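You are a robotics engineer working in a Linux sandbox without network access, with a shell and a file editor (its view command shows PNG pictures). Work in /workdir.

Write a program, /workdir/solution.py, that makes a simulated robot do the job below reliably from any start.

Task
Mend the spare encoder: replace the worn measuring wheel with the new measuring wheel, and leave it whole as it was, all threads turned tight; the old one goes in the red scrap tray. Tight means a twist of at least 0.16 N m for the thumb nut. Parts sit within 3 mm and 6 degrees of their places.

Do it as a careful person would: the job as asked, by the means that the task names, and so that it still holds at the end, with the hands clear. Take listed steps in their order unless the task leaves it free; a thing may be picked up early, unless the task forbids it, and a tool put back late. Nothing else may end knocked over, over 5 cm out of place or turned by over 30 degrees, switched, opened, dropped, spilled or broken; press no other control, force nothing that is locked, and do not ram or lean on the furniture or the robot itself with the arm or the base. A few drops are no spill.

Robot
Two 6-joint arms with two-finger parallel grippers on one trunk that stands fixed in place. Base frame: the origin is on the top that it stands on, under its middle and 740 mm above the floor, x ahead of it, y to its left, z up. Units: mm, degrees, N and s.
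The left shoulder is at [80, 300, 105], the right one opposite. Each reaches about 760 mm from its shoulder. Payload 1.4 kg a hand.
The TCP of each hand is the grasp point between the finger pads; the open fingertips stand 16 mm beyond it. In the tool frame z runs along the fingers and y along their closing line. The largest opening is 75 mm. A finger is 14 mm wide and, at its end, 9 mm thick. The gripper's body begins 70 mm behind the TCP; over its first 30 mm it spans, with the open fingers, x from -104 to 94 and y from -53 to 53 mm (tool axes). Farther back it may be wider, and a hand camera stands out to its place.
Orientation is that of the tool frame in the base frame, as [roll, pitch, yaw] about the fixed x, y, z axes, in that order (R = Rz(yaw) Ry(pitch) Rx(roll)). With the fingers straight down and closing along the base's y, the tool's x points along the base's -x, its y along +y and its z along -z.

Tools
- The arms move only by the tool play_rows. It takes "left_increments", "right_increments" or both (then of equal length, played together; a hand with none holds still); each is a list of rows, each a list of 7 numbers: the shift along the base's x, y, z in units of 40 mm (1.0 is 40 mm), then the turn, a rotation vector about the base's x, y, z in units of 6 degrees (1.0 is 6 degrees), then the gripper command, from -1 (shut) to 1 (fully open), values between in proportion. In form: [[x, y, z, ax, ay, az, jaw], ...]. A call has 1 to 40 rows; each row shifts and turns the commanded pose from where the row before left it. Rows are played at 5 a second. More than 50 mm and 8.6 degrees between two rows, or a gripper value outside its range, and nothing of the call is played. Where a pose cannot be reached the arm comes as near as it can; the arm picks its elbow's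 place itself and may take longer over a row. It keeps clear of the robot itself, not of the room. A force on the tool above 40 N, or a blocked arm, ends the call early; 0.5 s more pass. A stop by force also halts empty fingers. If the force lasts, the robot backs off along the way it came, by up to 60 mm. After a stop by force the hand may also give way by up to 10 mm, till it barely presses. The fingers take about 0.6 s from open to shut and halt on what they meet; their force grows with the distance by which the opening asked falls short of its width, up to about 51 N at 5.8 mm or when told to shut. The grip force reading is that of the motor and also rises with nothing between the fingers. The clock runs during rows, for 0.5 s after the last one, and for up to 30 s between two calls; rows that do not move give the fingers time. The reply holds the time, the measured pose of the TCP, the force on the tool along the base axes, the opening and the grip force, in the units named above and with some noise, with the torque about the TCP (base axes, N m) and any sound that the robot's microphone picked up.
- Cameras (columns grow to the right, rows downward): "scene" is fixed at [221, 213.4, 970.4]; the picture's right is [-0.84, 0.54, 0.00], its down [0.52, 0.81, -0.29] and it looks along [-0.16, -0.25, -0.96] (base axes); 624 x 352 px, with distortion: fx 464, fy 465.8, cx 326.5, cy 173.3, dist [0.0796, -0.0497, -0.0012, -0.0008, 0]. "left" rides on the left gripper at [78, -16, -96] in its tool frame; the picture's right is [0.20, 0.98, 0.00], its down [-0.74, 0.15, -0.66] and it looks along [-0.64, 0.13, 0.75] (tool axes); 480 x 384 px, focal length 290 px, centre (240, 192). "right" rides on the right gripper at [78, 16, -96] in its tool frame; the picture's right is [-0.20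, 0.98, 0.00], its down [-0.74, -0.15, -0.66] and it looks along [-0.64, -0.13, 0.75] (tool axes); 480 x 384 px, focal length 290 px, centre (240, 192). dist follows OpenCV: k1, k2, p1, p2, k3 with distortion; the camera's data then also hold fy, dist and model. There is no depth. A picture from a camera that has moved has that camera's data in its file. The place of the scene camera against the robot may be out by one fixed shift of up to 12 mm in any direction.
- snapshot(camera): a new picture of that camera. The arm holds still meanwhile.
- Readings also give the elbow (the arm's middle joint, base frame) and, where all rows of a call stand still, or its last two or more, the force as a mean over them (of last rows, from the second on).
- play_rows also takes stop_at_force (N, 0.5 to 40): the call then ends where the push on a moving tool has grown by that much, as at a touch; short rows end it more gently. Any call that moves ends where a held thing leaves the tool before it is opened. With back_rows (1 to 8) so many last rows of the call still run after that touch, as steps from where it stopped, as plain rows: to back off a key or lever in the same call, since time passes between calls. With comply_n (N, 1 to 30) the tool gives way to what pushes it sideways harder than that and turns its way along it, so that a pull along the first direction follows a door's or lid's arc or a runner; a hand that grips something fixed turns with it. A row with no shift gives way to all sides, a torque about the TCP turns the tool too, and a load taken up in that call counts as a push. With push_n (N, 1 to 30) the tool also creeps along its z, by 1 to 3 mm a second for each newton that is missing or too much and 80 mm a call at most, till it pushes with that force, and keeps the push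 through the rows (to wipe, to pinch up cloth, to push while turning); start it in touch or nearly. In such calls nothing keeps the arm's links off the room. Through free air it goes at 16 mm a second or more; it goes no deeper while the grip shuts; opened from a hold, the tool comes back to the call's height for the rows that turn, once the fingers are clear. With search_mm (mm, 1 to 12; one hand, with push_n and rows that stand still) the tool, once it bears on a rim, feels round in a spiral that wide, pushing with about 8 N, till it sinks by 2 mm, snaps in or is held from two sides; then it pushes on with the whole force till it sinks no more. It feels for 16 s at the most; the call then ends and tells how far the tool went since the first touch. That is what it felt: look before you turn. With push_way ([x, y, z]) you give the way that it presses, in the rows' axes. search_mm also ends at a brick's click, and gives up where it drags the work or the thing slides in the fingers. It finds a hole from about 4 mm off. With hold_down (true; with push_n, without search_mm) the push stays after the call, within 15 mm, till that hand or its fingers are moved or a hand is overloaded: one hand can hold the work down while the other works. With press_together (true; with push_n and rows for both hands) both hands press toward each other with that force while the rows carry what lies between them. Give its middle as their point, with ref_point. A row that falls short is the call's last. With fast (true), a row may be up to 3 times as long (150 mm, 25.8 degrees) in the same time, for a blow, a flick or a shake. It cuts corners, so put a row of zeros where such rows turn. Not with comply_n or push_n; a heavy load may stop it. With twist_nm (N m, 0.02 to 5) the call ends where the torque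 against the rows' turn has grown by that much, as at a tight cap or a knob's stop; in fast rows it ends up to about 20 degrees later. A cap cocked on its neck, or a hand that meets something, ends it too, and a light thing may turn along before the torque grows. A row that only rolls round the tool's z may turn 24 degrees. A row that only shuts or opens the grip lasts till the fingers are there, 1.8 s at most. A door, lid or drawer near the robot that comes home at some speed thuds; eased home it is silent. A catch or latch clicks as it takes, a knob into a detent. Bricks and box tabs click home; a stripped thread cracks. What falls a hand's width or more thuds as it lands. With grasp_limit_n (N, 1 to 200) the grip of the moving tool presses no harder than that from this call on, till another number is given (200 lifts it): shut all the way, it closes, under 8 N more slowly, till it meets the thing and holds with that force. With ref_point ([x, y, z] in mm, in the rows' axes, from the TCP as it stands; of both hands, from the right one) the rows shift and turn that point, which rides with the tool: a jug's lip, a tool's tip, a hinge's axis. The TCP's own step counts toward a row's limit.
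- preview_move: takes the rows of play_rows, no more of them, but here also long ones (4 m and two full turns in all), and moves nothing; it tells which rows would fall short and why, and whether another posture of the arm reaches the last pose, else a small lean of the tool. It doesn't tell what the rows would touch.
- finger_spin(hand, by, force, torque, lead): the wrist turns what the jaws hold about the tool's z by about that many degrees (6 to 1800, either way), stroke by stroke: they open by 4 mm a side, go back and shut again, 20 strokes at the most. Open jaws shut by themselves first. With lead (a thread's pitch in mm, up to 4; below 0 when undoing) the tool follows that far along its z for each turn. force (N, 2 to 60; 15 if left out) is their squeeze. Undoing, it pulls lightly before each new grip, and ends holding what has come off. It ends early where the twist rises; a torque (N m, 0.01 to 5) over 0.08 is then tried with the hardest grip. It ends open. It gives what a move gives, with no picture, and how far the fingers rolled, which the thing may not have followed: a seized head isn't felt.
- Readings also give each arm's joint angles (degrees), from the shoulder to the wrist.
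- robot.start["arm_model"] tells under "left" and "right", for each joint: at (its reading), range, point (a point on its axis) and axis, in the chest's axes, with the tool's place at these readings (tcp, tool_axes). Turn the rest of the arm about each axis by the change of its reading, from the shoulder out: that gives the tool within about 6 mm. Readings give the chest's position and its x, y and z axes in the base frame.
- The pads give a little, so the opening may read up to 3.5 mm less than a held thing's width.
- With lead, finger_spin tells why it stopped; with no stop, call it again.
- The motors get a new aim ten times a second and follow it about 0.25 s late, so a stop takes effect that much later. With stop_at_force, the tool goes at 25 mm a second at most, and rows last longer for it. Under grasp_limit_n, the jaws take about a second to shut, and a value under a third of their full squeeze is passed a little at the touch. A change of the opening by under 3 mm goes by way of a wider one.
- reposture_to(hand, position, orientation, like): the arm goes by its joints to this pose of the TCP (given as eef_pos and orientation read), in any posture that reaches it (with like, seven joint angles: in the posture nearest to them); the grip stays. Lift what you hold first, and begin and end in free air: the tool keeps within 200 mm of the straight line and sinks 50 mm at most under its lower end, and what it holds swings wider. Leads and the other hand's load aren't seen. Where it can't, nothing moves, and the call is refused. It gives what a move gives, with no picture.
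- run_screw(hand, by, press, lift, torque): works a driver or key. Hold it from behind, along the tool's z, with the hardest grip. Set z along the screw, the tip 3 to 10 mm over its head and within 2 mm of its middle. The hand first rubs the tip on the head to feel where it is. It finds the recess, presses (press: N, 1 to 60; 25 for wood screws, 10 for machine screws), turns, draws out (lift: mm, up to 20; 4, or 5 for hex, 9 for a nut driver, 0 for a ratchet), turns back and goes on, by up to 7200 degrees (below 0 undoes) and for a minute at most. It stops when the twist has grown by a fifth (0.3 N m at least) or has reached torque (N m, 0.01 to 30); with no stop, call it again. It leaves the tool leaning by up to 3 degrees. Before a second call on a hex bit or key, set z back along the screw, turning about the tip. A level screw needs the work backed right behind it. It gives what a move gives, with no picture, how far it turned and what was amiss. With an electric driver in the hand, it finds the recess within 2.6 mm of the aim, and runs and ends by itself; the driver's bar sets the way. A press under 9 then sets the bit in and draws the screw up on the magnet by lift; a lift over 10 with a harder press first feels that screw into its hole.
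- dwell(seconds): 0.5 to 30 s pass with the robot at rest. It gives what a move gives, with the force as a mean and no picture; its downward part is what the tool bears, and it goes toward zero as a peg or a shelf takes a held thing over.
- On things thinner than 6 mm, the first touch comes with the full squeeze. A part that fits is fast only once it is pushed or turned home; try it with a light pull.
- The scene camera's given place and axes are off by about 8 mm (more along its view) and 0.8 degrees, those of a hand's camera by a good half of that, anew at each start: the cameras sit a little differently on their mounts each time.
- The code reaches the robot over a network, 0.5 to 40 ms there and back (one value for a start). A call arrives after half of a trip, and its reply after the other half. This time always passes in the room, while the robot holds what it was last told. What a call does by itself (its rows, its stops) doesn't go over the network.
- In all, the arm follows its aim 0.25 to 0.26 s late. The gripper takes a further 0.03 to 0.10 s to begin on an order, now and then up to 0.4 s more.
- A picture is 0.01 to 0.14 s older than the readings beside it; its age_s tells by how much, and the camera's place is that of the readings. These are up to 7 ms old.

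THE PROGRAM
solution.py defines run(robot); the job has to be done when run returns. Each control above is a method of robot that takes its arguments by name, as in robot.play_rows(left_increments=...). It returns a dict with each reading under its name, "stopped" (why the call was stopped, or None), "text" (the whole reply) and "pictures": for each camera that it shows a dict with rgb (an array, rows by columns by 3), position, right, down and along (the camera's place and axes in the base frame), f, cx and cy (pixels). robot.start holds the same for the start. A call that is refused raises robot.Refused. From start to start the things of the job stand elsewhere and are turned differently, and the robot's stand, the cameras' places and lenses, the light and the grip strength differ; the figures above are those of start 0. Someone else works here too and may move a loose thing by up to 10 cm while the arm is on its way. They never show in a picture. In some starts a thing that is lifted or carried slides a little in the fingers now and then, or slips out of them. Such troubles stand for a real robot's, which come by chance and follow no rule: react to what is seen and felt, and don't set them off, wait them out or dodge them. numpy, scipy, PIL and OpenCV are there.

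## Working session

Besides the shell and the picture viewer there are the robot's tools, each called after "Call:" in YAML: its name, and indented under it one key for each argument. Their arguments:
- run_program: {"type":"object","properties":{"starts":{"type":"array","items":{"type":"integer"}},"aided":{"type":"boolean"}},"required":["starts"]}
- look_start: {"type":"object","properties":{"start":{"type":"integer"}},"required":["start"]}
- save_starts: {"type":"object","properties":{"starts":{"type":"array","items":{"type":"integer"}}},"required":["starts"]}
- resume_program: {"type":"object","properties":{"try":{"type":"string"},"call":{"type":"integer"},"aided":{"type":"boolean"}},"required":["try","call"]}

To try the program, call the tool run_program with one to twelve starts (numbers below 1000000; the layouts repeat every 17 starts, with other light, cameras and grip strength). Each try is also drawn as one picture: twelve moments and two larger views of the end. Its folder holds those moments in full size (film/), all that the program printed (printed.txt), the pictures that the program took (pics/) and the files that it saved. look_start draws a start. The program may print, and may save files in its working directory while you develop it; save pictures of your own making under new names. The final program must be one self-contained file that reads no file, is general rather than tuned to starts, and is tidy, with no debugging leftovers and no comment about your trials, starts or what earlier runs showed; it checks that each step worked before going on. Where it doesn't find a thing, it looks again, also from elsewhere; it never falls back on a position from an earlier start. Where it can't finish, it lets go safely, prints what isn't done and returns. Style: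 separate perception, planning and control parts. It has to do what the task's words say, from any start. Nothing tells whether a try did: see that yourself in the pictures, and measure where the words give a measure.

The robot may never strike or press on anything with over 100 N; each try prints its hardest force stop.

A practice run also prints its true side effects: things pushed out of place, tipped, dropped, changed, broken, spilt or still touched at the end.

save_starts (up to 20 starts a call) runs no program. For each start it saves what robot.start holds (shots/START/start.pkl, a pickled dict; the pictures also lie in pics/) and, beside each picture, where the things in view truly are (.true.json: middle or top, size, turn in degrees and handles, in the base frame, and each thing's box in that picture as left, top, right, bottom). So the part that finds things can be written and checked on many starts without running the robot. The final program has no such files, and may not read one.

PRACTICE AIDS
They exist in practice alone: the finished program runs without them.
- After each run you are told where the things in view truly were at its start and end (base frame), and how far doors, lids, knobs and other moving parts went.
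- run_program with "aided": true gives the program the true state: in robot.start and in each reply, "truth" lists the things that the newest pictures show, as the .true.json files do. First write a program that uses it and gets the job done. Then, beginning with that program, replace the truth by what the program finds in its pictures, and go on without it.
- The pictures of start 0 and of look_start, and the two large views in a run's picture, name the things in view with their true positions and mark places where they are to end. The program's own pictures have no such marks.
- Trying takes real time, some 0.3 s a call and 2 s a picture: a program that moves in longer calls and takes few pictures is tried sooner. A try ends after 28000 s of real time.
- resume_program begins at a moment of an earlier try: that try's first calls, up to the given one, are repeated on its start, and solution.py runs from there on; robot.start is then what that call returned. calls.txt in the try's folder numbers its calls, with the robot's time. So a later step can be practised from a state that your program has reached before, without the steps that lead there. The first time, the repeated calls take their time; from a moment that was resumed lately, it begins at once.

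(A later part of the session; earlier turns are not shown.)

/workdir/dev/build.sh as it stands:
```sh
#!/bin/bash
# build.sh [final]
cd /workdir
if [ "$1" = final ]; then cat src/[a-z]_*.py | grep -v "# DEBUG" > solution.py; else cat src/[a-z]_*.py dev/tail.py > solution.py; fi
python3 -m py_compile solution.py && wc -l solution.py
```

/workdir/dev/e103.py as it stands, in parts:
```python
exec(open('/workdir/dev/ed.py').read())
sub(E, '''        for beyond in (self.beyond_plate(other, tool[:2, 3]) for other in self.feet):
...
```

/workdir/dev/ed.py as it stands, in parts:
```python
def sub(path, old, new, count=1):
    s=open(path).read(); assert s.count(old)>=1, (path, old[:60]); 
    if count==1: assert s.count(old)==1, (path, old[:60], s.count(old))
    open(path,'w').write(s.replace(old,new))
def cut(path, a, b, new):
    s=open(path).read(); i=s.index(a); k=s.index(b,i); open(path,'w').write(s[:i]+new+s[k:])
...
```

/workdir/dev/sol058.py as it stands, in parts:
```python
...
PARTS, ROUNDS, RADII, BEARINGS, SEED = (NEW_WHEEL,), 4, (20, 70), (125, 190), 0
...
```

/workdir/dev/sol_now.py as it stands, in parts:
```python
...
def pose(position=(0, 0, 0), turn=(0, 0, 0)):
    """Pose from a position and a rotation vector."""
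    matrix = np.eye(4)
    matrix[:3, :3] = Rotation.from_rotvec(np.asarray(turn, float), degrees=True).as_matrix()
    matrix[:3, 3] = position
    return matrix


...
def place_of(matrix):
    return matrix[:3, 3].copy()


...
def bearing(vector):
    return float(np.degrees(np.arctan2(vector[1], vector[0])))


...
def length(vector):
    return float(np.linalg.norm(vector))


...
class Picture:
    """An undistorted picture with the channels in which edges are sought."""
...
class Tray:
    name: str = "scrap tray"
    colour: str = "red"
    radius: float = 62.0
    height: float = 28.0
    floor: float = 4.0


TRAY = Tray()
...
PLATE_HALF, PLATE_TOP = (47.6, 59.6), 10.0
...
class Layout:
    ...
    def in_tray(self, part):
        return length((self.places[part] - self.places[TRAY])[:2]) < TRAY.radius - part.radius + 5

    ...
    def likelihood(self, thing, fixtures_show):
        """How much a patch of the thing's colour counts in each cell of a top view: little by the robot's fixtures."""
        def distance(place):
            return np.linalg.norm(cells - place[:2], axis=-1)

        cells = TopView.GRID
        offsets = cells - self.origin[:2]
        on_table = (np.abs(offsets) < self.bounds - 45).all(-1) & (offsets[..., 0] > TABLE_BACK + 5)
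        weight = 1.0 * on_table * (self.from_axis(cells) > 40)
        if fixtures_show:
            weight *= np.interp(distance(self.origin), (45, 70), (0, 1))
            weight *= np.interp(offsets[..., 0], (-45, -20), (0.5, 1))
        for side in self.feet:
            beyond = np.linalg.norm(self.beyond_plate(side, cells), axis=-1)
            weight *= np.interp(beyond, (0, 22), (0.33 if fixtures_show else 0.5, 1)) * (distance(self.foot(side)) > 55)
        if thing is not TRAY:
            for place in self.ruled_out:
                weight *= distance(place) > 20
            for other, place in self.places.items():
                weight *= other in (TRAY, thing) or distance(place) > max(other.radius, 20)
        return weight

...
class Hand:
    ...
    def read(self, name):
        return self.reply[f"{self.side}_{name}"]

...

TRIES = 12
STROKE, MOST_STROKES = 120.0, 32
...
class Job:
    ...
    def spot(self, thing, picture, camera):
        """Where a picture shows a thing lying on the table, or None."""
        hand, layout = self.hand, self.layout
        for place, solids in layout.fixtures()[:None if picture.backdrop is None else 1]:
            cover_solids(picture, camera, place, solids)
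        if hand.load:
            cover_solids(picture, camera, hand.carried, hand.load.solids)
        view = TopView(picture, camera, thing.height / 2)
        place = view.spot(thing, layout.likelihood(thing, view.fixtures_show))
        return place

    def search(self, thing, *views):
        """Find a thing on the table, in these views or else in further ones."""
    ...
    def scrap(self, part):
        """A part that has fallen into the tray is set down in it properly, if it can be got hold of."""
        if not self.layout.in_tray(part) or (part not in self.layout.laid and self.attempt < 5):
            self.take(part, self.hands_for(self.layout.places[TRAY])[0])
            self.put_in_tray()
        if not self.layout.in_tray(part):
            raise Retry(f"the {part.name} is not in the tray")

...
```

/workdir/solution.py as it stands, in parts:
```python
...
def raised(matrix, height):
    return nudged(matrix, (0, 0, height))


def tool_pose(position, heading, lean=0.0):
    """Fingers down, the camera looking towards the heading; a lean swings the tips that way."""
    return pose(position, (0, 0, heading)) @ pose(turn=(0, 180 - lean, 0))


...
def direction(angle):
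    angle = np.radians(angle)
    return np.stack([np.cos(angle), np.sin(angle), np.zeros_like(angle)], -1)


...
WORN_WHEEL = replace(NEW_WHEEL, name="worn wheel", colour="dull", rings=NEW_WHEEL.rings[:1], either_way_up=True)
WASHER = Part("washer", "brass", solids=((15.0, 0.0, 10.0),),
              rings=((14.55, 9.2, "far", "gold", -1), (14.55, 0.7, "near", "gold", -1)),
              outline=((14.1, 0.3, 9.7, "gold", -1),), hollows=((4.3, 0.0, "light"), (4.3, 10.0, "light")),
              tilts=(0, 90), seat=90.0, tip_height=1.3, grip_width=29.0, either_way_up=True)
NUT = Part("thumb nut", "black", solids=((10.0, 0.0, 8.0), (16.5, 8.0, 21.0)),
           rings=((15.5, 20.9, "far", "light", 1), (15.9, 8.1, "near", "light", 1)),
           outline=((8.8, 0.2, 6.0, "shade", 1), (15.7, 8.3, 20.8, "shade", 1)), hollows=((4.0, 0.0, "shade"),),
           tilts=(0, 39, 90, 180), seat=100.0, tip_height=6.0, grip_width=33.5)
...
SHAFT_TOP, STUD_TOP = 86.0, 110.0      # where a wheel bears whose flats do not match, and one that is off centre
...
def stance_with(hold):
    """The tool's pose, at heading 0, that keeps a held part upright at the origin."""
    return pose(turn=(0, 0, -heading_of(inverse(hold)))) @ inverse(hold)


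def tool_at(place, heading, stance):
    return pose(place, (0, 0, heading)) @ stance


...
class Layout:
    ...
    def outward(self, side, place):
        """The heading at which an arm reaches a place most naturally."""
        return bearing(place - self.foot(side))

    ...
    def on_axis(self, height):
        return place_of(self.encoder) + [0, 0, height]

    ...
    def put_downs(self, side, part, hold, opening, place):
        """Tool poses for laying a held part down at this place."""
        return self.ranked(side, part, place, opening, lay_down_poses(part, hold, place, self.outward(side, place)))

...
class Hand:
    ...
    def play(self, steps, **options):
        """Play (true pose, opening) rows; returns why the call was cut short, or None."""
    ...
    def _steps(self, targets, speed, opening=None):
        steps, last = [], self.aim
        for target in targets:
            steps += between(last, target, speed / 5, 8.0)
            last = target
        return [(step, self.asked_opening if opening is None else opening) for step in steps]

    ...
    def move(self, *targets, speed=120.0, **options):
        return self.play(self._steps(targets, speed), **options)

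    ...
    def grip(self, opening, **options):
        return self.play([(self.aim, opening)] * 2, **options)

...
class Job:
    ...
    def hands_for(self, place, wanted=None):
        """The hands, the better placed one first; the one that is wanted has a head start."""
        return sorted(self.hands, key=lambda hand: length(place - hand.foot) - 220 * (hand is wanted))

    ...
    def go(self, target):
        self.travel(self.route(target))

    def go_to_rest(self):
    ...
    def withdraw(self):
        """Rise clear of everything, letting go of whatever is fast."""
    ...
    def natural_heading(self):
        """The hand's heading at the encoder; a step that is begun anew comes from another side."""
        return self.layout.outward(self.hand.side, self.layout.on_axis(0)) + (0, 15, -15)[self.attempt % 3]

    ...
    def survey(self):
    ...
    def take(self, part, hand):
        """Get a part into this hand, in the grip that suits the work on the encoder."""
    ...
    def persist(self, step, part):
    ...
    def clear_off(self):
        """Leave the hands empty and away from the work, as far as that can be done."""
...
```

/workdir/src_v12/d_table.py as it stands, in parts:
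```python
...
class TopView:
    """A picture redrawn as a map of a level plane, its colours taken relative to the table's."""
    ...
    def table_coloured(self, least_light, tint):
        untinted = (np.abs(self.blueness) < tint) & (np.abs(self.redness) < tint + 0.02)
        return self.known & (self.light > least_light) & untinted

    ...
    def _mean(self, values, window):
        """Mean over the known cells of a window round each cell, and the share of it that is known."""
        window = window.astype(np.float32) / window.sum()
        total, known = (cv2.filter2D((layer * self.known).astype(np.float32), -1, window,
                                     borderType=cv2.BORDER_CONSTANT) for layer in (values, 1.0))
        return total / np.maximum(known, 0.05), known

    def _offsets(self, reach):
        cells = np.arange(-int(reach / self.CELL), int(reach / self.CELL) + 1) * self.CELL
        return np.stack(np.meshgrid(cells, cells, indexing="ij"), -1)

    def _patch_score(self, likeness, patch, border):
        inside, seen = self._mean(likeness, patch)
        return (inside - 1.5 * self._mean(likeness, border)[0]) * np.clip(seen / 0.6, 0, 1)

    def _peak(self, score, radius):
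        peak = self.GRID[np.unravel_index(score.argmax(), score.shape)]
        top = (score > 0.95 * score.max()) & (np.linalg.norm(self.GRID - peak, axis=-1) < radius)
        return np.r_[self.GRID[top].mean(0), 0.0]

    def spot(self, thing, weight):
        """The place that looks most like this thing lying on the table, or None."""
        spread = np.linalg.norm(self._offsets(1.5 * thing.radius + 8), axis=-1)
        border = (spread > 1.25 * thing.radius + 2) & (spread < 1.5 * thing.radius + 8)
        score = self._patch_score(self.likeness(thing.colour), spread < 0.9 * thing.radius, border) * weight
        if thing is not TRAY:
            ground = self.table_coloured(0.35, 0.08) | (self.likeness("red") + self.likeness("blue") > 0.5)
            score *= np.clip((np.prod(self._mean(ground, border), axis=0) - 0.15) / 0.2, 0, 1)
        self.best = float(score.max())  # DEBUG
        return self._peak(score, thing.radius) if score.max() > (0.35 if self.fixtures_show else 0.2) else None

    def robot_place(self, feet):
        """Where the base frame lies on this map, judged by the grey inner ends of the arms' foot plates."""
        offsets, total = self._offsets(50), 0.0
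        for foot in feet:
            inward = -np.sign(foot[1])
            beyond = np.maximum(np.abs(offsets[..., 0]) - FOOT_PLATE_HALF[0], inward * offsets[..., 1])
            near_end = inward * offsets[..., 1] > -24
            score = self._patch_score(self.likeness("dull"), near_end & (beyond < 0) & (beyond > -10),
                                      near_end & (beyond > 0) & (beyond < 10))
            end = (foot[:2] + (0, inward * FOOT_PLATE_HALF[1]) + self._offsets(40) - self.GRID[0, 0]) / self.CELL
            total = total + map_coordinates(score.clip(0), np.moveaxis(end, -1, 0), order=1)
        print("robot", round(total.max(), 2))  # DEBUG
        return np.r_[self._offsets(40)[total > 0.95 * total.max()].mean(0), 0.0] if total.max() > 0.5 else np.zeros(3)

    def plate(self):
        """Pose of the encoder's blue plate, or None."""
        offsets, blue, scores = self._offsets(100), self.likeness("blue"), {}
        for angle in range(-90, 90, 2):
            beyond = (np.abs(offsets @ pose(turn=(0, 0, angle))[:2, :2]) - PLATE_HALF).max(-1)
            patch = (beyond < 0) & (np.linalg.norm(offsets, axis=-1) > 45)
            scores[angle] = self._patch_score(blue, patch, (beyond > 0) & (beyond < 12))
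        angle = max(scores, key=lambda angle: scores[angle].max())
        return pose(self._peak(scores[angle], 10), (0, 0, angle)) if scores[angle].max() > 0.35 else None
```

```bash
cd /workdir && python3 - <<'E'
exec(open('/workdir/dev/ed.py').read())
sub(C,'''    radius: float = 62.0
    height: float = 28.0
''','''    half: tuple = (70.0, 60.0)
    radius: float = 62.0
    height: float = 28.0
''')
sub(D,'''    def _patch_score(self, likeness, patch, border):
        inside, seen = self._mean(likeness, patch)
        return (inside - 1.5 * self._mean(likeness, border)[0]) * np.clip(seen / 0.6, 0, 1)
''','''    def _patch_score(self, likeness, patch, border, enough_seen=0.6):
        inside, seen = self._mean(likeness, patch)
        return (inside - 1.5 * self._mean(likeness, border)[0]) * np.clip(seen / enough_seen, 0, 1)
''')
cut(D,'    def spot(self, thing, weight):','    def robot_place','''    def _rectangle(self, colour, half, enough_seen, weight=1.0):
        """The pose of the likeliest rectangle of this colour, whatever stands in its middle, and its score."""
        def scores(angle):
            beyond = (np.abs(offsets @ pose(turn=(0, 0, angle))[:2, :2]) - half).max(-1)
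            patch = (beyond < 0) & (np.linalg.norm(offsets, axis=-1) > 45)
            return weight * self._patch_score(likeness, patch, (beyond > 0) & (beyond < 12), enough_seen)

        offsets, likeness = self._offsets(length(half) + 18), self.likeness(colour)
        rough = max(range(-90, 90, 6), key=lambda angle: scores(angle).max())
        angle, score = max(((angle, scores(angle)) for angle in range(rough - 4, rough + 5, 2)),
                           key=lambda pair: pair[1].max())
        self.best = float(score.max())  # DEBUG
        return pose(self._peak(score, 10), (0, 0, angle)), score.max()

    def plate(self):
        """Pose of the encoder's blue plate, or None."""
        found, score = self._rectangle("blue", PLATE_HALF, 0.6)
        return found if score > 0.35 else None

    def tray(self, weight):
        """Place of the scrap tray, or None."""
        found, score = self._rectangle(TRAY.colour, TRAY.half, 0.25, weight)
        return place_of(found) if score > 0.5 else None

    def part(self, part, weight):
        """The place that looks most like this part lying on the table, or None."""
        spread = np.linalg.norm(self._offsets(1.5 * part.radius + 8), axis=-1)
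        border = (spread > 1.25 * part.radius + 2) & (spread < 1.5 * part.radius + 8)
        score = self._patch_score(self.likeness(part.colour), spread < 0.9 * part.radius, border) * weight
        ground = self.table_coloured(0.35, 0.08) | (self.likeness("red") + self.likeness("blue") > 0.5)
        score *= np.clip((np.prod(self._mean(ground, border), axis=0) - 0.15) / 0.2, 0, 1)
        self.best = float(score.max())  # DEBUG
        return self._peak(score, part.radius) if score.max() > (0.35 if self.fixtures_show else 0.2) else None

''')
s=open(D).read(); i=s.rindex('\n    def plate(self):'); open(D,'w').write(s[:i])
sub(E,"< TRAY.radius - part.radius + 5","< TRAY.radius - part.radius / 2")
sub(E,"weight *= distance(place) > 20\n","weight *= distance(place) > max(thing.radius, 20)\n")
sub(E,"distance(place) > max(other.radius, 20)","distance(place) > other.radius + 0.7 * thing.radius")
sub(Z,'''        view = TopView(picture, camera, thing.height / 2)
        place = view.spot(thing, layout.likelihood(thing, view.fixtures_show))
''','''        view = TopView(picture, camera, thing.height * (0.9 if thing is TRAY else 0.5))
        weight = layout.likelihood(thing, view.fixtures_show)
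        place = view.tray(weight) if thing is TRAY else view.part(thing, weight)
''')
sub(Z,'''if it can be got hold of."""
''','''if it can be got hold of."""
        if self.attempt:
            self.search(TRAY)
''')
sub(Z,"TRIES = 12","TRIES = 16")
E
tail -22 src/d_table.py; dev/build.sh final; cp solution.py dev/sol_now.py; cat > dev/t109.py <<'E'
import sys, pickle, time, json, glob; sys.path.insert(0, 'dev')
from sol_now import *
np.set_printoptions(precision=1, suppress=True, linewidth=170)
for n in range(int(sys.argv[1]), 37, 2):
    s = pickle.load(open(f'shots/{n}/start.pkl', 'rb')); p = Picture(s['pictures']['scene']); t0 = time.time()
    t = json.load(open(glob.glob(f'shots/{n}/pics/*scene*.true.json')[0])); t = t['things'] if isinstance(t, dict) else t
    true = np.array([x for x in t if x['name'] == 'scrap tray'][0]['centre'])
    pl, s1 = TopView(p, p.stated_pose, PLATE_TOP)._rectangle('blue', PLATE_HALF, .6); tr, s2 = TopView(p, p.stated_pose, 25)._rectangle('red', TRAY.half, .25)
    print(n, place_of(pl)[:2], round(bearing(pl[:3, 0])), round(float(s1), 2), (place_of(tr) - place_of(pl) - true + (130, 30, 0))[:2], round(float(s2), 2), round(time.time() - t0, 1))
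E
(OMP_NUM_THREADS=1 python3 dev/t109.py 0 > dev/o1.txt & OMP_NUM_THREADS=1 python3 dev/t109.py 1 > dev/o2.txt; wait); cat dev/o1.txt dev/o2.txt
```

```text
        """The place that looks most like this part lying on the table, or None."""
        spread = np.linalg.norm(self._offsets(1.5 * part.radius + 8), axis=-1)
        border = (spread > 1.25 * part.radius + 2) & (spread < 1.5 * part.radius + 8)
        score = self._patch_score(self.likeness(part.colour), spread < 0.9 * part.radius, border) * weight
        ground = self.table_coloured(0.35, 0.08) | (self.likeness("red") + self.likeness("blue") > 0.5)
        score *= np.clip((np.prod(self._mean(ground, border), axis=0) - 0.15) / 0.2, 0, 1)
        self.best = float(score.max())  # DEBUG
        return self._peak(score, part.radius) if score.max() > (0.35 if self.fixtures_show else 0.2) else None

    def robot_place(self, feet):
        """Where the base frame lies on this map, judged by the grey inner ends of the arms' foot plates."""
        offsets, total = self._offsets(50), 0.0
        for foot in feet:
            inward = -np.sign(foot[1])
            beyond = np.maximum(np.abs(offsets[..., 0]) - FOOT_PLATE_HALF[0], inward * offsets[..., 1])
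            near_end = inward * offsets[..., 1] > -24
            score = self._patch_score(self.likeness("dull"), near_end & (beyond < 0) & (beyond > -10),
                                      near_end & (beyond > 0) & (beyond < 10))
            end = (foot[:2] + (0, inward * FOOT_PLATE_HALF[1]) + self._offsets(40) - self.GRID[0, 0]) / self.CELL
            total = total + map_coordinates(score.clip(0), np.moveaxis(end, -1, 0), order=1)
        print("robot", round(total.max(), 2))  # DEBUG
        return np.r_[self._offsets(40)[total > 0.95 * total.max()].mean(0), 0.0] if total.max() > 0.5 else np.zeros(3)
2066 solution.py
0 [135.  26.] 0 0.83 [2. 2.] 0.84 7.1
2 [145.  39.] 0 0.82 [1. 2.] 0.91 6.8
4 [139.  31.] 0 0.83 [1. 0.] 0.85 7.6
6 [133.  45.] 0 0.76 [1.  1.5] 0.92 7.8
8 [125.  31.] 0 0.78 [3. 1.] 0.89 8.4
10 [127.3  34.7] 0 0.8 [ 0.7 -2.7] 0.78 7.4
12 [128.  38.] 0 0.76 [0. 3.] 0.91 7.4
14 [127.   3.] 0 0.77 [-0.3  0.7] 0.64 7.8
16 [148.  40.] 0 0.74 [2.3 1.3] 0.85 6.9
18 [138.  55.] 0 0.8 [1.4 3. ] 0.9 7.1
20 [135.  28.] 0 0.88 [ 3. -1.] 0.77 7.3
22 [142.3  29.7] 0 0.78 [2.7 2.3] 0.93 7.3
24 [149.  28.] 0 0.9 [ 1. -1.] 0.82 8.5
26 [137.  39.] 0 0.8 [ 1. -2.] 0.93 7.6
28 [142.  35.] 0 0.83 [2.4 0.8] 0.88 7.2
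30 [138.2  32.2] 0 0.72 [-1.2 -1.2] 0.92 7.3
32 [127.  33.] 0 0.85 [-0.7  0.7] 0.94 8.6
34 [130.8  20.4] 0 0.84 [-1.8 -0.8] 0.91 7.4
36 [116.4  43.2] 0 0.8 [1.1 0.8] 0.94 7.1
1 [136.  38.] 0 0.8 [1. 0.] 0.76 7.5
3 [131.  30.] 0 0.92 [2.2 1.6] 0.91 7.4
5 [131.  17.] 0 0.87 [ 2.7 -1.7] 0.93 7.6
7 [115.  32.] 0 0.87 [ 3. -2.] 0.91 7.4
9 [120.  34.] 0 0.83 [5.3 3.3] 0.93 8.1
11 [127.  44.] 0 0.73 [0. 2.] 0.93 7.0
13 [134.  22.] 0 0.82 [ 2. -2.] 0.91 7.8
15 [103.  43.] 0 0.84 [2.7 1.3] 0.92 7.7
17 [133.  36.] 0 0.77 [-2.  -2.5] 0.93 7.3
19 [133.  22.] 0 0.92 [ 0. -1.] 0.91 7.0
21 [129.  21.] 0 0.83 [-1.  0.] 0.89 7.2
23 [136.  38.] 0 0.85 [-3.  1.] 0.94 6.7
25 [147.  15.] 0 0.79 [-1.  1.] 0.92 7.9
27 [117.  40.] 0 0.88 [ 0.4 -1.2] 0.91 7.8
29 [156.  35.] 0 0.85 [ 0.7 -0.3] 0.93 7.1
31 [133.   3.] 0 0.82 [ 2. -1.] 0.9 8.8
33 [129.  23.] 0 0.84 [ 0.  -1.5] 0.91 8.2
35 [127.  22.] 0 0.81 [3.5 0. ] 0.88 7.7
```

```bash
cd /workdir && dev/build.sh
```

```text
2129 solution.py
```

Call:
run_program:
  starts: [469,473,474,475,476,477,478,479,480,481,484,485]

```text
start 469: the program ran to its end; ended at 747 s after 404 calls; force stops 0; side effects: none; picture: runs/072_start469/film.png
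truly, at the start (base frame, mm): new measuring wheel middle [165.0, 234.0, 12.0], turned -79.0 degrees; thumb nut middle [130.0, 30.0, 111.0], turned -90.0 degrees; worn measuring wheel middle [130.0, 30.0, 78.0], turned -90.0 degrees; red scrap tray top [239.0, -118.0, 4.0], turned -91.0 degrees; scrap tray middle [239.0, -118.0, 14.0], turned -91.0 degrees
truly, at the end (base frame, mm): new measuring wheel middle [130.0, 30.0, 78.0], turned -152.0 degrees; clamp washer middle [130.0, 29.0, 95.0], turned -98.0 degrees; thumb nut middle [130.0, 30.0, 111.0], turned 29.0 degrees; worn measuring wheel middle [237.0, -123.0, 16.0], turned -104.0 degrees; red scrap tray top [239.0, -118.0, 4.0], turned -91.0 degrees; scrap tray middle [239.0, -118.0, 14.0], turned -91.0 degrees
Setback: the washer slipped out of the fingers.
Done: the new wheel is on, the thumb nut is tight and the worn wheel is in the tray.

start 473: the program ran to its end; ended at 692 s after 386 calls; force stops 0; side effects: none; picture: runs/072_start473/film.png
truly, at the start (base frame, mm): new measuring wheel middle [12.0, 148.0, 12.0], turned -97.0 degrees; clamp washer middle [130.0, 30.0, 95.0], turned -90.0 degrees; thumb nut middle [130.0, 30.0, 111.0], turned -90.0 degrees; worn measuring wheel middle [130.0, 30.0, 78.0], turned -90.0 degrees; red scrap tray top [172.0, -127.0, 4.0], turned -69.0 degrees; scrap tray middle [172.0, -127.0, 14.0], turned -69.0 degrees
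truly, at the end (base frame, mm): new measuring wheel middle [130.0, 30.0, 78.0], turned 28.0 degrees; clamp washer middle [130.0, 30.0, 95.0], turned -97.0 degrees; thumb nut middle [130.0, 30.0, 111.0], turned 28.0 degrees; worn measuring wheel middle [170.0, -129.0, 16.0], turned -93.0 degrees; red scrap tray top [172.0, -127.0, 4.0], turned -69.0 degrees; scrap tray middle [172.0, -127.0, 14.0], turned -69.0 degrees
Done: the new wheel is on, the thumb nut is tight and the worn wheel is in the tray.

start 474: the program ran to its end; ended at 703 s after 427 calls; force stops 0; side effects: none; picture: runs/072_start474/film.png
truly, at the start (base frame, mm): new measuring wheel middle [101.0, 147.0, 12.0], turned -67.0 degrees; thumb nut middle [130.0, 30.0, 111.0], turned -90.0 degrees; worn measuring wheel middle [130.0, 30.0, 78.0], turned -90.0 degrees; red scrap tray top [219.0, -177.0, 4.0], turned -58.0 degrees; scrap tray middle [219.0, -177.0, 14.0], turned -58.0 degrees
truly, at the end (base frame, mm): new measuring wheel middle [130.0, 30.0, 78.0], turned -92.0 degrees; clamp washer middle [130.0, 30.0, 95.0], turned -98.0 degrees; thumb nut middle [130.0, 30.0, 111.0], turned 14.0 degrees; worn measuring wheel middle [217.0, -182.0, 16.0], turned -111.0 degrees; red scrap tray top [219.0, -177.0, 4.0], turned -58.0 degrees; scrap tray middle [219.0, -177.0, 14.0], turned -58.0 degrees
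Setback: the new wheel slipped out of the fingers.
Done: the new wheel is on, the thumb nut is tight and the worn wheel is in the tray.

start 475: the program ran to its end; ended at 618 s after 398 calls; force stops 0; side effects: none; picture: runs/072_start475/film.png
truly, at the start (base frame, mm): new measuring wheel middle [45.0, 153.0, 12.0], turned -36.0 degrees; clamp washer middle [130.0, 30.0, 95.0], turned -90.0 degrees; thumb nut middle [130.0, 30.0, 111.0], turned -90.0 degrees; worn measuring wheel middle [130.0, 30.0, 78.0], turned -90.0 degrees; red scrap tray top [167.0, -160.0, 4.0], turned -97.0 degrees; scrap tray middle [167.0, -160.0, 14.0], turned -97.0 degrees
truly, at the end (base frame, mm): new measuring wheel middle [130.0, 30.0, 78.0], turned -28.0 degrees; clamp washer middle [130.0, 29.0, 95.0], turned -97.0 degrees; thumb nut middle [130.0, 30.0, 111.0], turned 27.0 degrees; worn measuring wheel middle [166.0, -169.0, 16.0], turned -50.0 degrees; red scrap tray top [167.0, -160.0, 4.0], turned -97.0 degrees; scrap tray middle [167.0, -160.0, 14.0], turned -97.0 degrees
Done: the new wheel is on, the thumb nut is tight and the worn wheel is in the tray.

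start 476: the program ran to its end; ended at 686 s after 377 calls; force stops 0; side effects: none; picture: runs/072_start476/film.png
truly, at the start (base frame, mm): new measuring wheel middle [151.0, 184.0, 12.0], turned -57.0 degrees; thumb nut middle [130.0, 30.0, 111.0], turned -90.0 degrees; worn measuring wheel middle [130.0, 30.0, 78.0], turned -90.0 degrees; red scrap tray top [245.0, -165.0, 4.0], turned -91.0 degrees; scrap tray middle [245.0, -165.0, 14.0], turned -91.0 degrees
truly, at the end (base frame, mm): new measuring wheel middle [130.0, 30.0, 78.0], turned -152.0 degrees; clamp washer middle [129.0, 30.0, 95.0], turned -97.0 degrees; thumb nut middle [130.0, 30.0, 111.0], turned 27.0 degrees; worn measuring wheel middle [241.0, -171.0, 16.0], turned -114.0 degrees; red scrap tray top [245.0, -165.0, 4.0], turned -91.0 degrees; scrap tray middle [245.0, -165.0, 14.0], turned -91.0 degrees
Done: the new wheel is on, the thumb nut is tight and the worn wheel is in the tray.

start 477: the program ran to its end; ended at 684 s after 386 calls; force stops 0; side effects: none; picture: runs/072_start477/film.png
truly, at the start (base frame, mm): new measuring wheel middle [198.0, 184.0, 12.0], turned -65.0 degrees; thumb nut middle [130.0, 30.0, 111.0], turned -90.0 degrees; worn measuring wheel middle [130.0, 30.0, 78.0], turned -90.0 degrees; red scrap tray top [190.0, -190.0, 4.0], turned -103.0 degrees; scrap tray middle [190.0, -190.0, 14.0], turned -103.0 degrees
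truly, at the end (base frame, mm): new measuring wheel middle [130.0, 30.0, 78.0], turned -31.0 degrees; clamp washer middle [130.0, 29.0, 95.0], turned -99.0 degrees; thumb nut middle [130.0, 30.0, 111.0], turned 27.0 degrees; worn measuring wheel middle [191.0, -195.0, 16.0], turned -155.0 degrees; red scrap tray top [190.0, -190.0, 4.0], turned -103.0 degrees; scrap tray middle [190.0, -190.0, 14.0], turned -103.0 degrees
Done: the new wheel is on, the thumb nut is tight and the worn wheel is in the tray.

start 478: the program ran to its end; ended at 724 s after 449 calls; force stops 0; side effects: none; picture: runs/072_start478/film.png
truly, at the start (base frame, mm): new measuring wheel middle [172.0, 182.0, 12.0], turned -63.0 degrees; thumb nut middle [130.0, 30.0, 111.0], turned -90.0 degrees; worn measuring wheel middle [130.0, 30.0, 78.0], turned -90.0 degrees; red scrap tray top [228.0, -104.0, 4.0], turned -117.0 degrees; scrap tray middle [228.0, -104.0, 14.0], turned -117.0 degrees
truly, at the end (base frame, mm): new measuring wheel middle [130.0, 30.0, 78.0], turned -31.0 degrees; clamp washer middle [129.0, 30.0, 95.0], turned 170.0 degrees; thumb nut middle [130.0, 30.0, 111.0], turned 26.0 degrees; worn measuring wheel middle [225.0, -108.0, 16.0], turned -100.0 degrees; red scrap tray top [228.0, -104.0, 4.0], turned -117.0 degrees; scrap tray middle [228.0, -104.0, 14.0], turned -117.0 degrees
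Setback: the new wheel is not where it was.
Setback: the washer slipped out of the fingers.
Done: the new wheel is on, the thumb nut is tight and the worn wheel is in the tray.

start 479: the program ran to its end; ended at 657 s after 399 calls; force stops 0; side effects: none; picture: runs/072_start479/film.png
truly, at the start (base frame, mm): new measuring wheel middle [-1.0, 140.0, 12.0], turned -55.0 degrees; thumb nut middle [130.0, 30.0, 111.0], turned -90.0 degrees; worn measuring wheel middle [130.0, 30.0, 78.0], turned -90.0 degrees; red scrap tray top [108.0, -138.0, 4.0], turned -98.0 degrees; scrap tray middle [108.0, -138.0, 14.0], turned -98.0 degrees
truly, at the end (base frame, mm): new measuring wheel middle [130.0, 30.0, 78.0], turned 88.0 degrees; clamp washer middle [130.0, 29.0, 95.0], turned -70.0 degrees; thumb nut middle [130.0, 30.0, 111.0], turned 27.0 degrees; worn measuring wheel middle [110.0, -142.0, 16.0], turned -123.0 degrees; red scrap tray top [108.0, -138.0, 4.0], turned -98.0 degrees; scrap tray middle [108.0, -138.0, 14.0], turned -98.0 degrees
Setback: the washer is not where it was.
Done: the new wheel is on, the thumb nut is tight and the worn wheel is in the tray.

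start 480: the program ran to its end; ended at 652 s after 399 calls; force stops 0; side effects: none; picture: runs/072_start480/film.png
truly, at the start (base frame, mm): new measuring wheel middle [203.0, 171.0, 12.0], turned -40.0 degrees; thumb nut middle [130.0, 30.0, 111.0], turned -90.0 degrees; worn measuring wheel middle [130.0, 30.0, 78.0], turned -90.0 degrees; red scrap tray top [207.0, -195.0, 4.0], turned -101.0 degrees; scrap tray middle [207.0, -195.0, 14.0], turned -101.0 degrees
truly, at the end (base frame, mm): new measuring wheel middle [130.0, 30.0, 78.0], turned -29.0 degrees; clamp washer middle [130.0, 30.0, 95.0], turned -105.0 degrees; thumb nut middle [130.0, 30.0, 111.0], turned -2.0 degrees; worn measuring wheel middle [204.0, -198.0, 16.0], turned -83.0 degrees; red scrap tray top [207.0, -195.0, 4.0], turned -101.0 degrees; scrap tray middle [207.0, -195.0, 14.0], turned -101.0 degrees
Setback: the thumb nut is not where it was.
Done: the new wheel is on, the thumb nut is tight and the worn wheel is in the tray.

start 481: the program ran to its end; ended at 619 s after 383 calls; force stops 0; side effects: none; picture: runs/072_start481/film.png
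truly, at the start (base frame, mm): new measuring wheel middle [142.0, 167.0, 12.0], turned -43.0 degrees; thumb nut middle [130.0, 30.0, 111.0], turned -90.0 degrees; worn measuring wheel middle [130.0, 30.0, 78.0], turned -90.0 degrees; red scrap tray top [239.0, -124.0, 4.0], turned -70.0 degrees; scrap tray middle [239.0, -124.0, 14.0], turned -70.0 degrees
truly, at the end (base frame, mm): new measuring wheel middle [130.0, 30.0, 78.0], turned 28.0 degrees; clamp washer middle [130.0, 30.0, 95.0], turned -99.0 degrees; thumb nut middle [130.0, 30.0, 111.0], turned 26.0 degrees; worn measuring wheel middle [240.0, -126.0, 16.0], turned -105.0 degrees; red scrap tray top [239.0, -124.0, 4.0], turned -70.0 degrees; scrap tray middle [239.0, -124.0, 14.0], turned -70.0 degrees
Done: the new wheel is on, the thumb nut is tight and the worn wheel is in the tray.

start 484: the program ran to its end; ended at 703 s after 397 calls; force stops 0; side effects: none; picture: runs/072_start484/film.png
truly, at the start (base frame, mm): new measuring wheel middle [25.0, 147.0, 12.0], turned -57.0 degrees; thumb nut middle [130.0, 30.0, 111.0], turned -90.0 degrees; worn measuring wheel middle [130.0, 30.0, 78.0], turned -90.0 degrees; red scrap tray top [245.0, -125.0, 4.0], turned -105.0 degrees; scrap tray middle [245.0, -125.0, 14.0], turned -105.0 degrees
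truly, at the end (base frame, mm): new measuring wheel middle [130.0, 30.0, 78.0], turned 90.0 degrees; clamp washer middle [130.0, 30.0, 95.0], turned -100.0 degrees; thumb nut middle [130.0, 30.0, 111.0], turned 16.0 degrees; worn measuring wheel middle [242.0, -130.0, 16.0], turned -107.0 degrees; red scrap tray top [245.0, -125.0, 4.0], turned -105.0 degrees; scrap tray middle [245.0, -125.0, 14.0], turned -105.0 degrees
Done: the new wheel is on, the thumb nut is tight and the worn wheel is in the tray.

start 485: the program ran to its end; ended at 682 s after 398 calls; force stops 0; side effects: none; picture: runs/072_start485/film.png
truly, at the start (base frame, mm): new measuring wheel middle [191.0, 211.0, 12.0], turned -37.0 degrees; clamp washer middle [130.0, 30.0, 95.0], turned -90.0 degrees; thumb nut middle [130.0, 30.0, 111.0], turned -90.0 degrees; worn measuring wheel middle [130.0, 30.0, 78.0], turned -90.0 degrees; red scrap tray top [222.0, -174.0, 4.0], turned -104.0 degrees; scrap tray middle [222.0, -174.0, 14.0], turned -104.0 degrees
truly, at the end (base frame, mm): new measuring wheel middle [130.0, 30.0, 78.0], turned 30.0 degrees; clamp washer middle [130.0, 29.0, 95.0], turned -96.0 degrees; thumb nut middle [130.0, 30.0, 111.0], turned 14.0 degrees; worn measuring wheel middle [218.0, -179.0, 16.0], turned -113.0 degrees; red scrap tray top [222.0, -174.0, 4.0], turned -104.0 degrees; scrap tray middle [222.0, -174.0, 14.0], turned -104.0 degrees
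Done: the new wheel is on, the thumb nut is tight and the worn wheel is in the tray.
```

```bash
cd /workdir && cp -r src src_v13 && dev/build.sh final && cp solution.py final_cand.py; cat dev/binj.sh dev/bwheel.sh; ls dev/*.py | grep -v "/t[0-9]" | tr '\n' ' '; for f in $(grep -o "dev/[a-z_0-9]*\.py" dev/binj.sh dev/bwheel.sh | cut -d: -f2 | sort -u | grep -v tail); do echo "--- $f"; cat $f; done
```

```text
2066 solution.py
#!/bin/bash
cd /workdir; dev/build.sh >/dev/null; echo "N_DROPS, TILTED = $1, $2" >> solution.py; cat dev/inject.py >> solution.py; python3 -m py_compile solution.py && wc -l solution.py
#!/bin/bash
cd /workdir; dev/build.sh >/dev/null; echo "PARTS, ROUNDS, RADII, BEARINGS, SEED = $1, $2, $3, $4, ${5:-0}" >> solution.py; cat dev/wheeldrop.py >> solution.py; python3 -m py_compile solution.py && wc -l solution.py
dev/askew.py dev/at.py dev/ba.py dev/ba2.py dev/ba3.py dev/breakaway.py dev/contact.py dev/drops.py dev/e100.py dev/e101.py dev/e102.py dev/e103.py dev/e70.py dev/e71.py dev/e72.py dev/e73.py dev/e74.py dev/e80.py dev/e81.py dev/e82.py dev/e90.py dev/e91.py dev/e92.py dev/ed.py dev/feel.py dev/fing.py dev/footmap.py dev/frames.py dev/geo.py dev/inject.py dev/kin.py dev/lean.py dev/lib.py dev/load.py dev/m.py dev/margin.py dev/mk_spindle.py dev/mont.py dev/nearfoot.py dev/nook.py dev/nookdrop.py dev/nookprev.py dev/perch.py dev/probe.py dev/pulltest.py dev/reach.py dev/replay.py dev/resume421.py dev/resume421b.py dev/seek.py dev/sol058.py dev/sol_now.py dev/tail.py dev/tray_data.py dev/unused.py dev/vis.py dev/wheeldrop.py dev/z.py --- dev/inject.py

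# practice drops: the fingers are opened on the way
import random as _random
_travel = Hand.travel; _plan = {}
def _dropping_travel(self, route):
    if not _plan:
        _random.seed(int(self.robot.start['pictures']['scene']['rgb'].sum()))
        _plan['x'] = 0
        for p in _random.sample([NUT, WASHER, WORN_WHEEL, NEW_WHEEL, NUT], N_DROPS): _plan[p] = [_random.choice((0, 0, 1)), _random.random() < TILTED]
        print('Plan', {getattr(p, 'name', p): v for p, v in _plan.items()})
    if self.load in _plan and length(place_of(route[-1]) - place_of(self.tool)) > 60:
        _plan[self.load][0] -= 1
        if _plan[self.load][0] == -1:
            self.lag = None; steps = self._steps(route, 150); k = _random.randint(1, len(steps) - 1)
            if _plan[self.load][1]:
                k = max(range(len(steps)), key=lambda i: -abs(length(place_of(steps[i][0])[:2] - (150, 30)) - 90))
                self.play(steps[:k + 1]); h = bearing(place_of(self.tool) - self.foot)
                self.move(tool_pose(place_of(self.tool) * [1, 1, 0] + [0, 0, 150], h, 20), tool_pose(place_of(self.tool) * [1, 1, 0] + [0, 0, 150], h, _random.uniform(45, 90)))
                part, self.load = self.load, None; self.grip(75); self.robot.dwell(seconds=2)
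                self.move(tool_pose(place_of(self.tool), h, 15)); self.load = part; print('Drop tilted', part.name); self.grip(SHUT)
            else:
                part, self.load = self.load, None; print('Drop', part.name, place_of(steps[k][0]))
                self.play(steps[:k] + [(s, self.opening + 14) for s, _ in steps[k:k + 2]]); self.robot.dwell(seconds=1); self.load = part; self.grip(SHUT)
    return _travel(self, route)
Hand.travel = _dropping_travel
--- dev/wheeldrop.py

# practice only: a small part is dropped on the wheel, then recovery
def _job(robot):
    import random
    job = Job(robot); job.survey(); lay = job.layout
    random.seed(int(robot.start['pictures']['scene']['rgb'].sum()) + SEED)
    def truth(part):
        key = {'thumb nut': 'thumb', 'washer': 'clamp', 'worn wheel': 'worn', 'new wheel': 'new'}[part.name]
        t = [x for x in robot.snapshot(camera='scene').get('truth') or [] if x['name'].startswith(key)]
        return ([int(v) for v in t[0]['centre']], t[0]['tilt']) if t else None
    def grab(part):
        job.take_off(part); job.take(part, job.fitter)
    for part in PARTS:
        if part is WASHER and lay.on_spindle(NUT): job.persist(job.take_off, NUT)
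        try:
            job.persist(grab, part)
            for k in range(ROUNDS):
                hand = job.hand
                job.visit_encoder()
                where = lay.on_axis(0) + random.uniform(*RADII) * direction(random.uniform(*BEARINGS))
                tool = tool_at(where + [0, 0, STUD_TOP + 12 + hand.droop], lay.outward(hand.side, where), stance_with(hand.hold))
                try:
                    job.go(tool); hand.lower(tool, STUD_TOP + 3 + hand.hang)
                except Retry as r: print('Natural', r)
                hand.load = None; hand.grip(opening_for(hand.opening)); robot.dwell(seconds=3)
                job.withdraw(); job.go_to_rest(); lay.upright.discard(part)
                t0, n0, t = hand.reply['t'], len(robot.log), truth(part); print('Dropped', part.name, where - lay.on_axis(0), '->', t)
                if t and t[0][2] < -50: return
                job.persist(grab, part); print('Recovered', part.name, 'attempts', job.attempt + 1, 'time', round(job.hand.reply['t'] - t0), 'calls', len(robot.log) - n0)
            job.lay_aside(job.fitter)
        except Trouble as r:
            job.free_hand(); job.go_to_rest(); print('LOST', part.name, truth(part)); return
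    job.clear_off()
```

```bash
cd /workdir && cat > dev/worndrop.py <<'E'

# practice only: the worn wheel is dropped on its way to the tray, then recovery
def _job(robot):
    import random
    job = Job(robot); job.survey(); lay = job.layout; part = WORN_WHEEL
    random.seed(int(robot.start['pictures']['scene']['rgb'].sum()) + SEED)
    def truth(key):
        t = [x for x in robot.snapshot(camera='scene').get('truth') or [] if x['name'].startswith(key)]
        return ([int(v) for v in t[0]['centre']], t[0]['tilt']) if t else None
    job.persist(job.take_off, NUT); job.persist(job.take_off, WASHER)
    def grab(part):
        job.take(part, job.hands_for(lay.places[TRAY])[0])
    for k in range(ROUNDS):
        try:
            job.persist(grab, part); hand = job.hand
            try:
                job.go(tool_at(lay.on_axis(STUD_TOP + 12 + hand.droop), job.natural_heading(), stance_with(hand.hold)))
                route = job.route(raised(lay.put_downs(hand.side, part, hand.hold, 40, lay.places[TRAY])[0], 85))
                steps = hand._steps(route, 150); n = random.randint(1, min(4, len(steps) - 1))
                if random.random() < 0.5:
                    hand.load = None; hand.play(steps[:n] + [(s, 75) for s, _ in steps[n:n + 3]])
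                else:
                    where = lay.on_axis(125) + random.uniform(85, 130) * direction(random.uniform(-100, 20)); h = lay.outward(hand.side, where)
                    job.go(tool_pose(where, h, 20)); hand.move(tool_pose(where, h, random.uniform(60, 90))); hand.load = None; hand.grip(75); robot.dwell(seconds=2); hand.move(tool_pose(where, h, 15))
            except Retry as r: print('Natural', r)
            hand.load = None; robot.dwell(seconds=3); hand.grip(75)
            job.withdraw(); job.go_to_rest(); lay.upright.discard(part)
            t0, n0, t = hand.reply['t'], len(robot.log), truth('worn'); print('Dropped ->', t, 'tray', truth('scrap'))
            if t is None or t[0][2] < -50: return
            job.persist(job.scrap, part); job.go_to_rest()
            print('Recovered attempts', job.attempt + 1, 'time', round(job.hand.reply['t'] - t0), 'calls', len(robot.log) - n0, truth('worn'), 'tray', truth('scrap'))
        except Trouble as r:
            job.clear_off(); print('LOST', truth('worn'), truth('scrap')); return
    job.clear_off()
E
cat > dev/bworn.sh <<'E'
#!/bin/bash
cd /workdir; dev/build.sh >/dev/null; echo "ROUNDS, SEED = $1, ${2:-0}" >> solution.py; cat dev/worndrop.py >> solution.py; python3 -m py_compile solution.py && wc -l solution.py
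E
chmod +x dev/bworn.sh; dev/bworn.sh 3
```

```text
2164 solution.py
```

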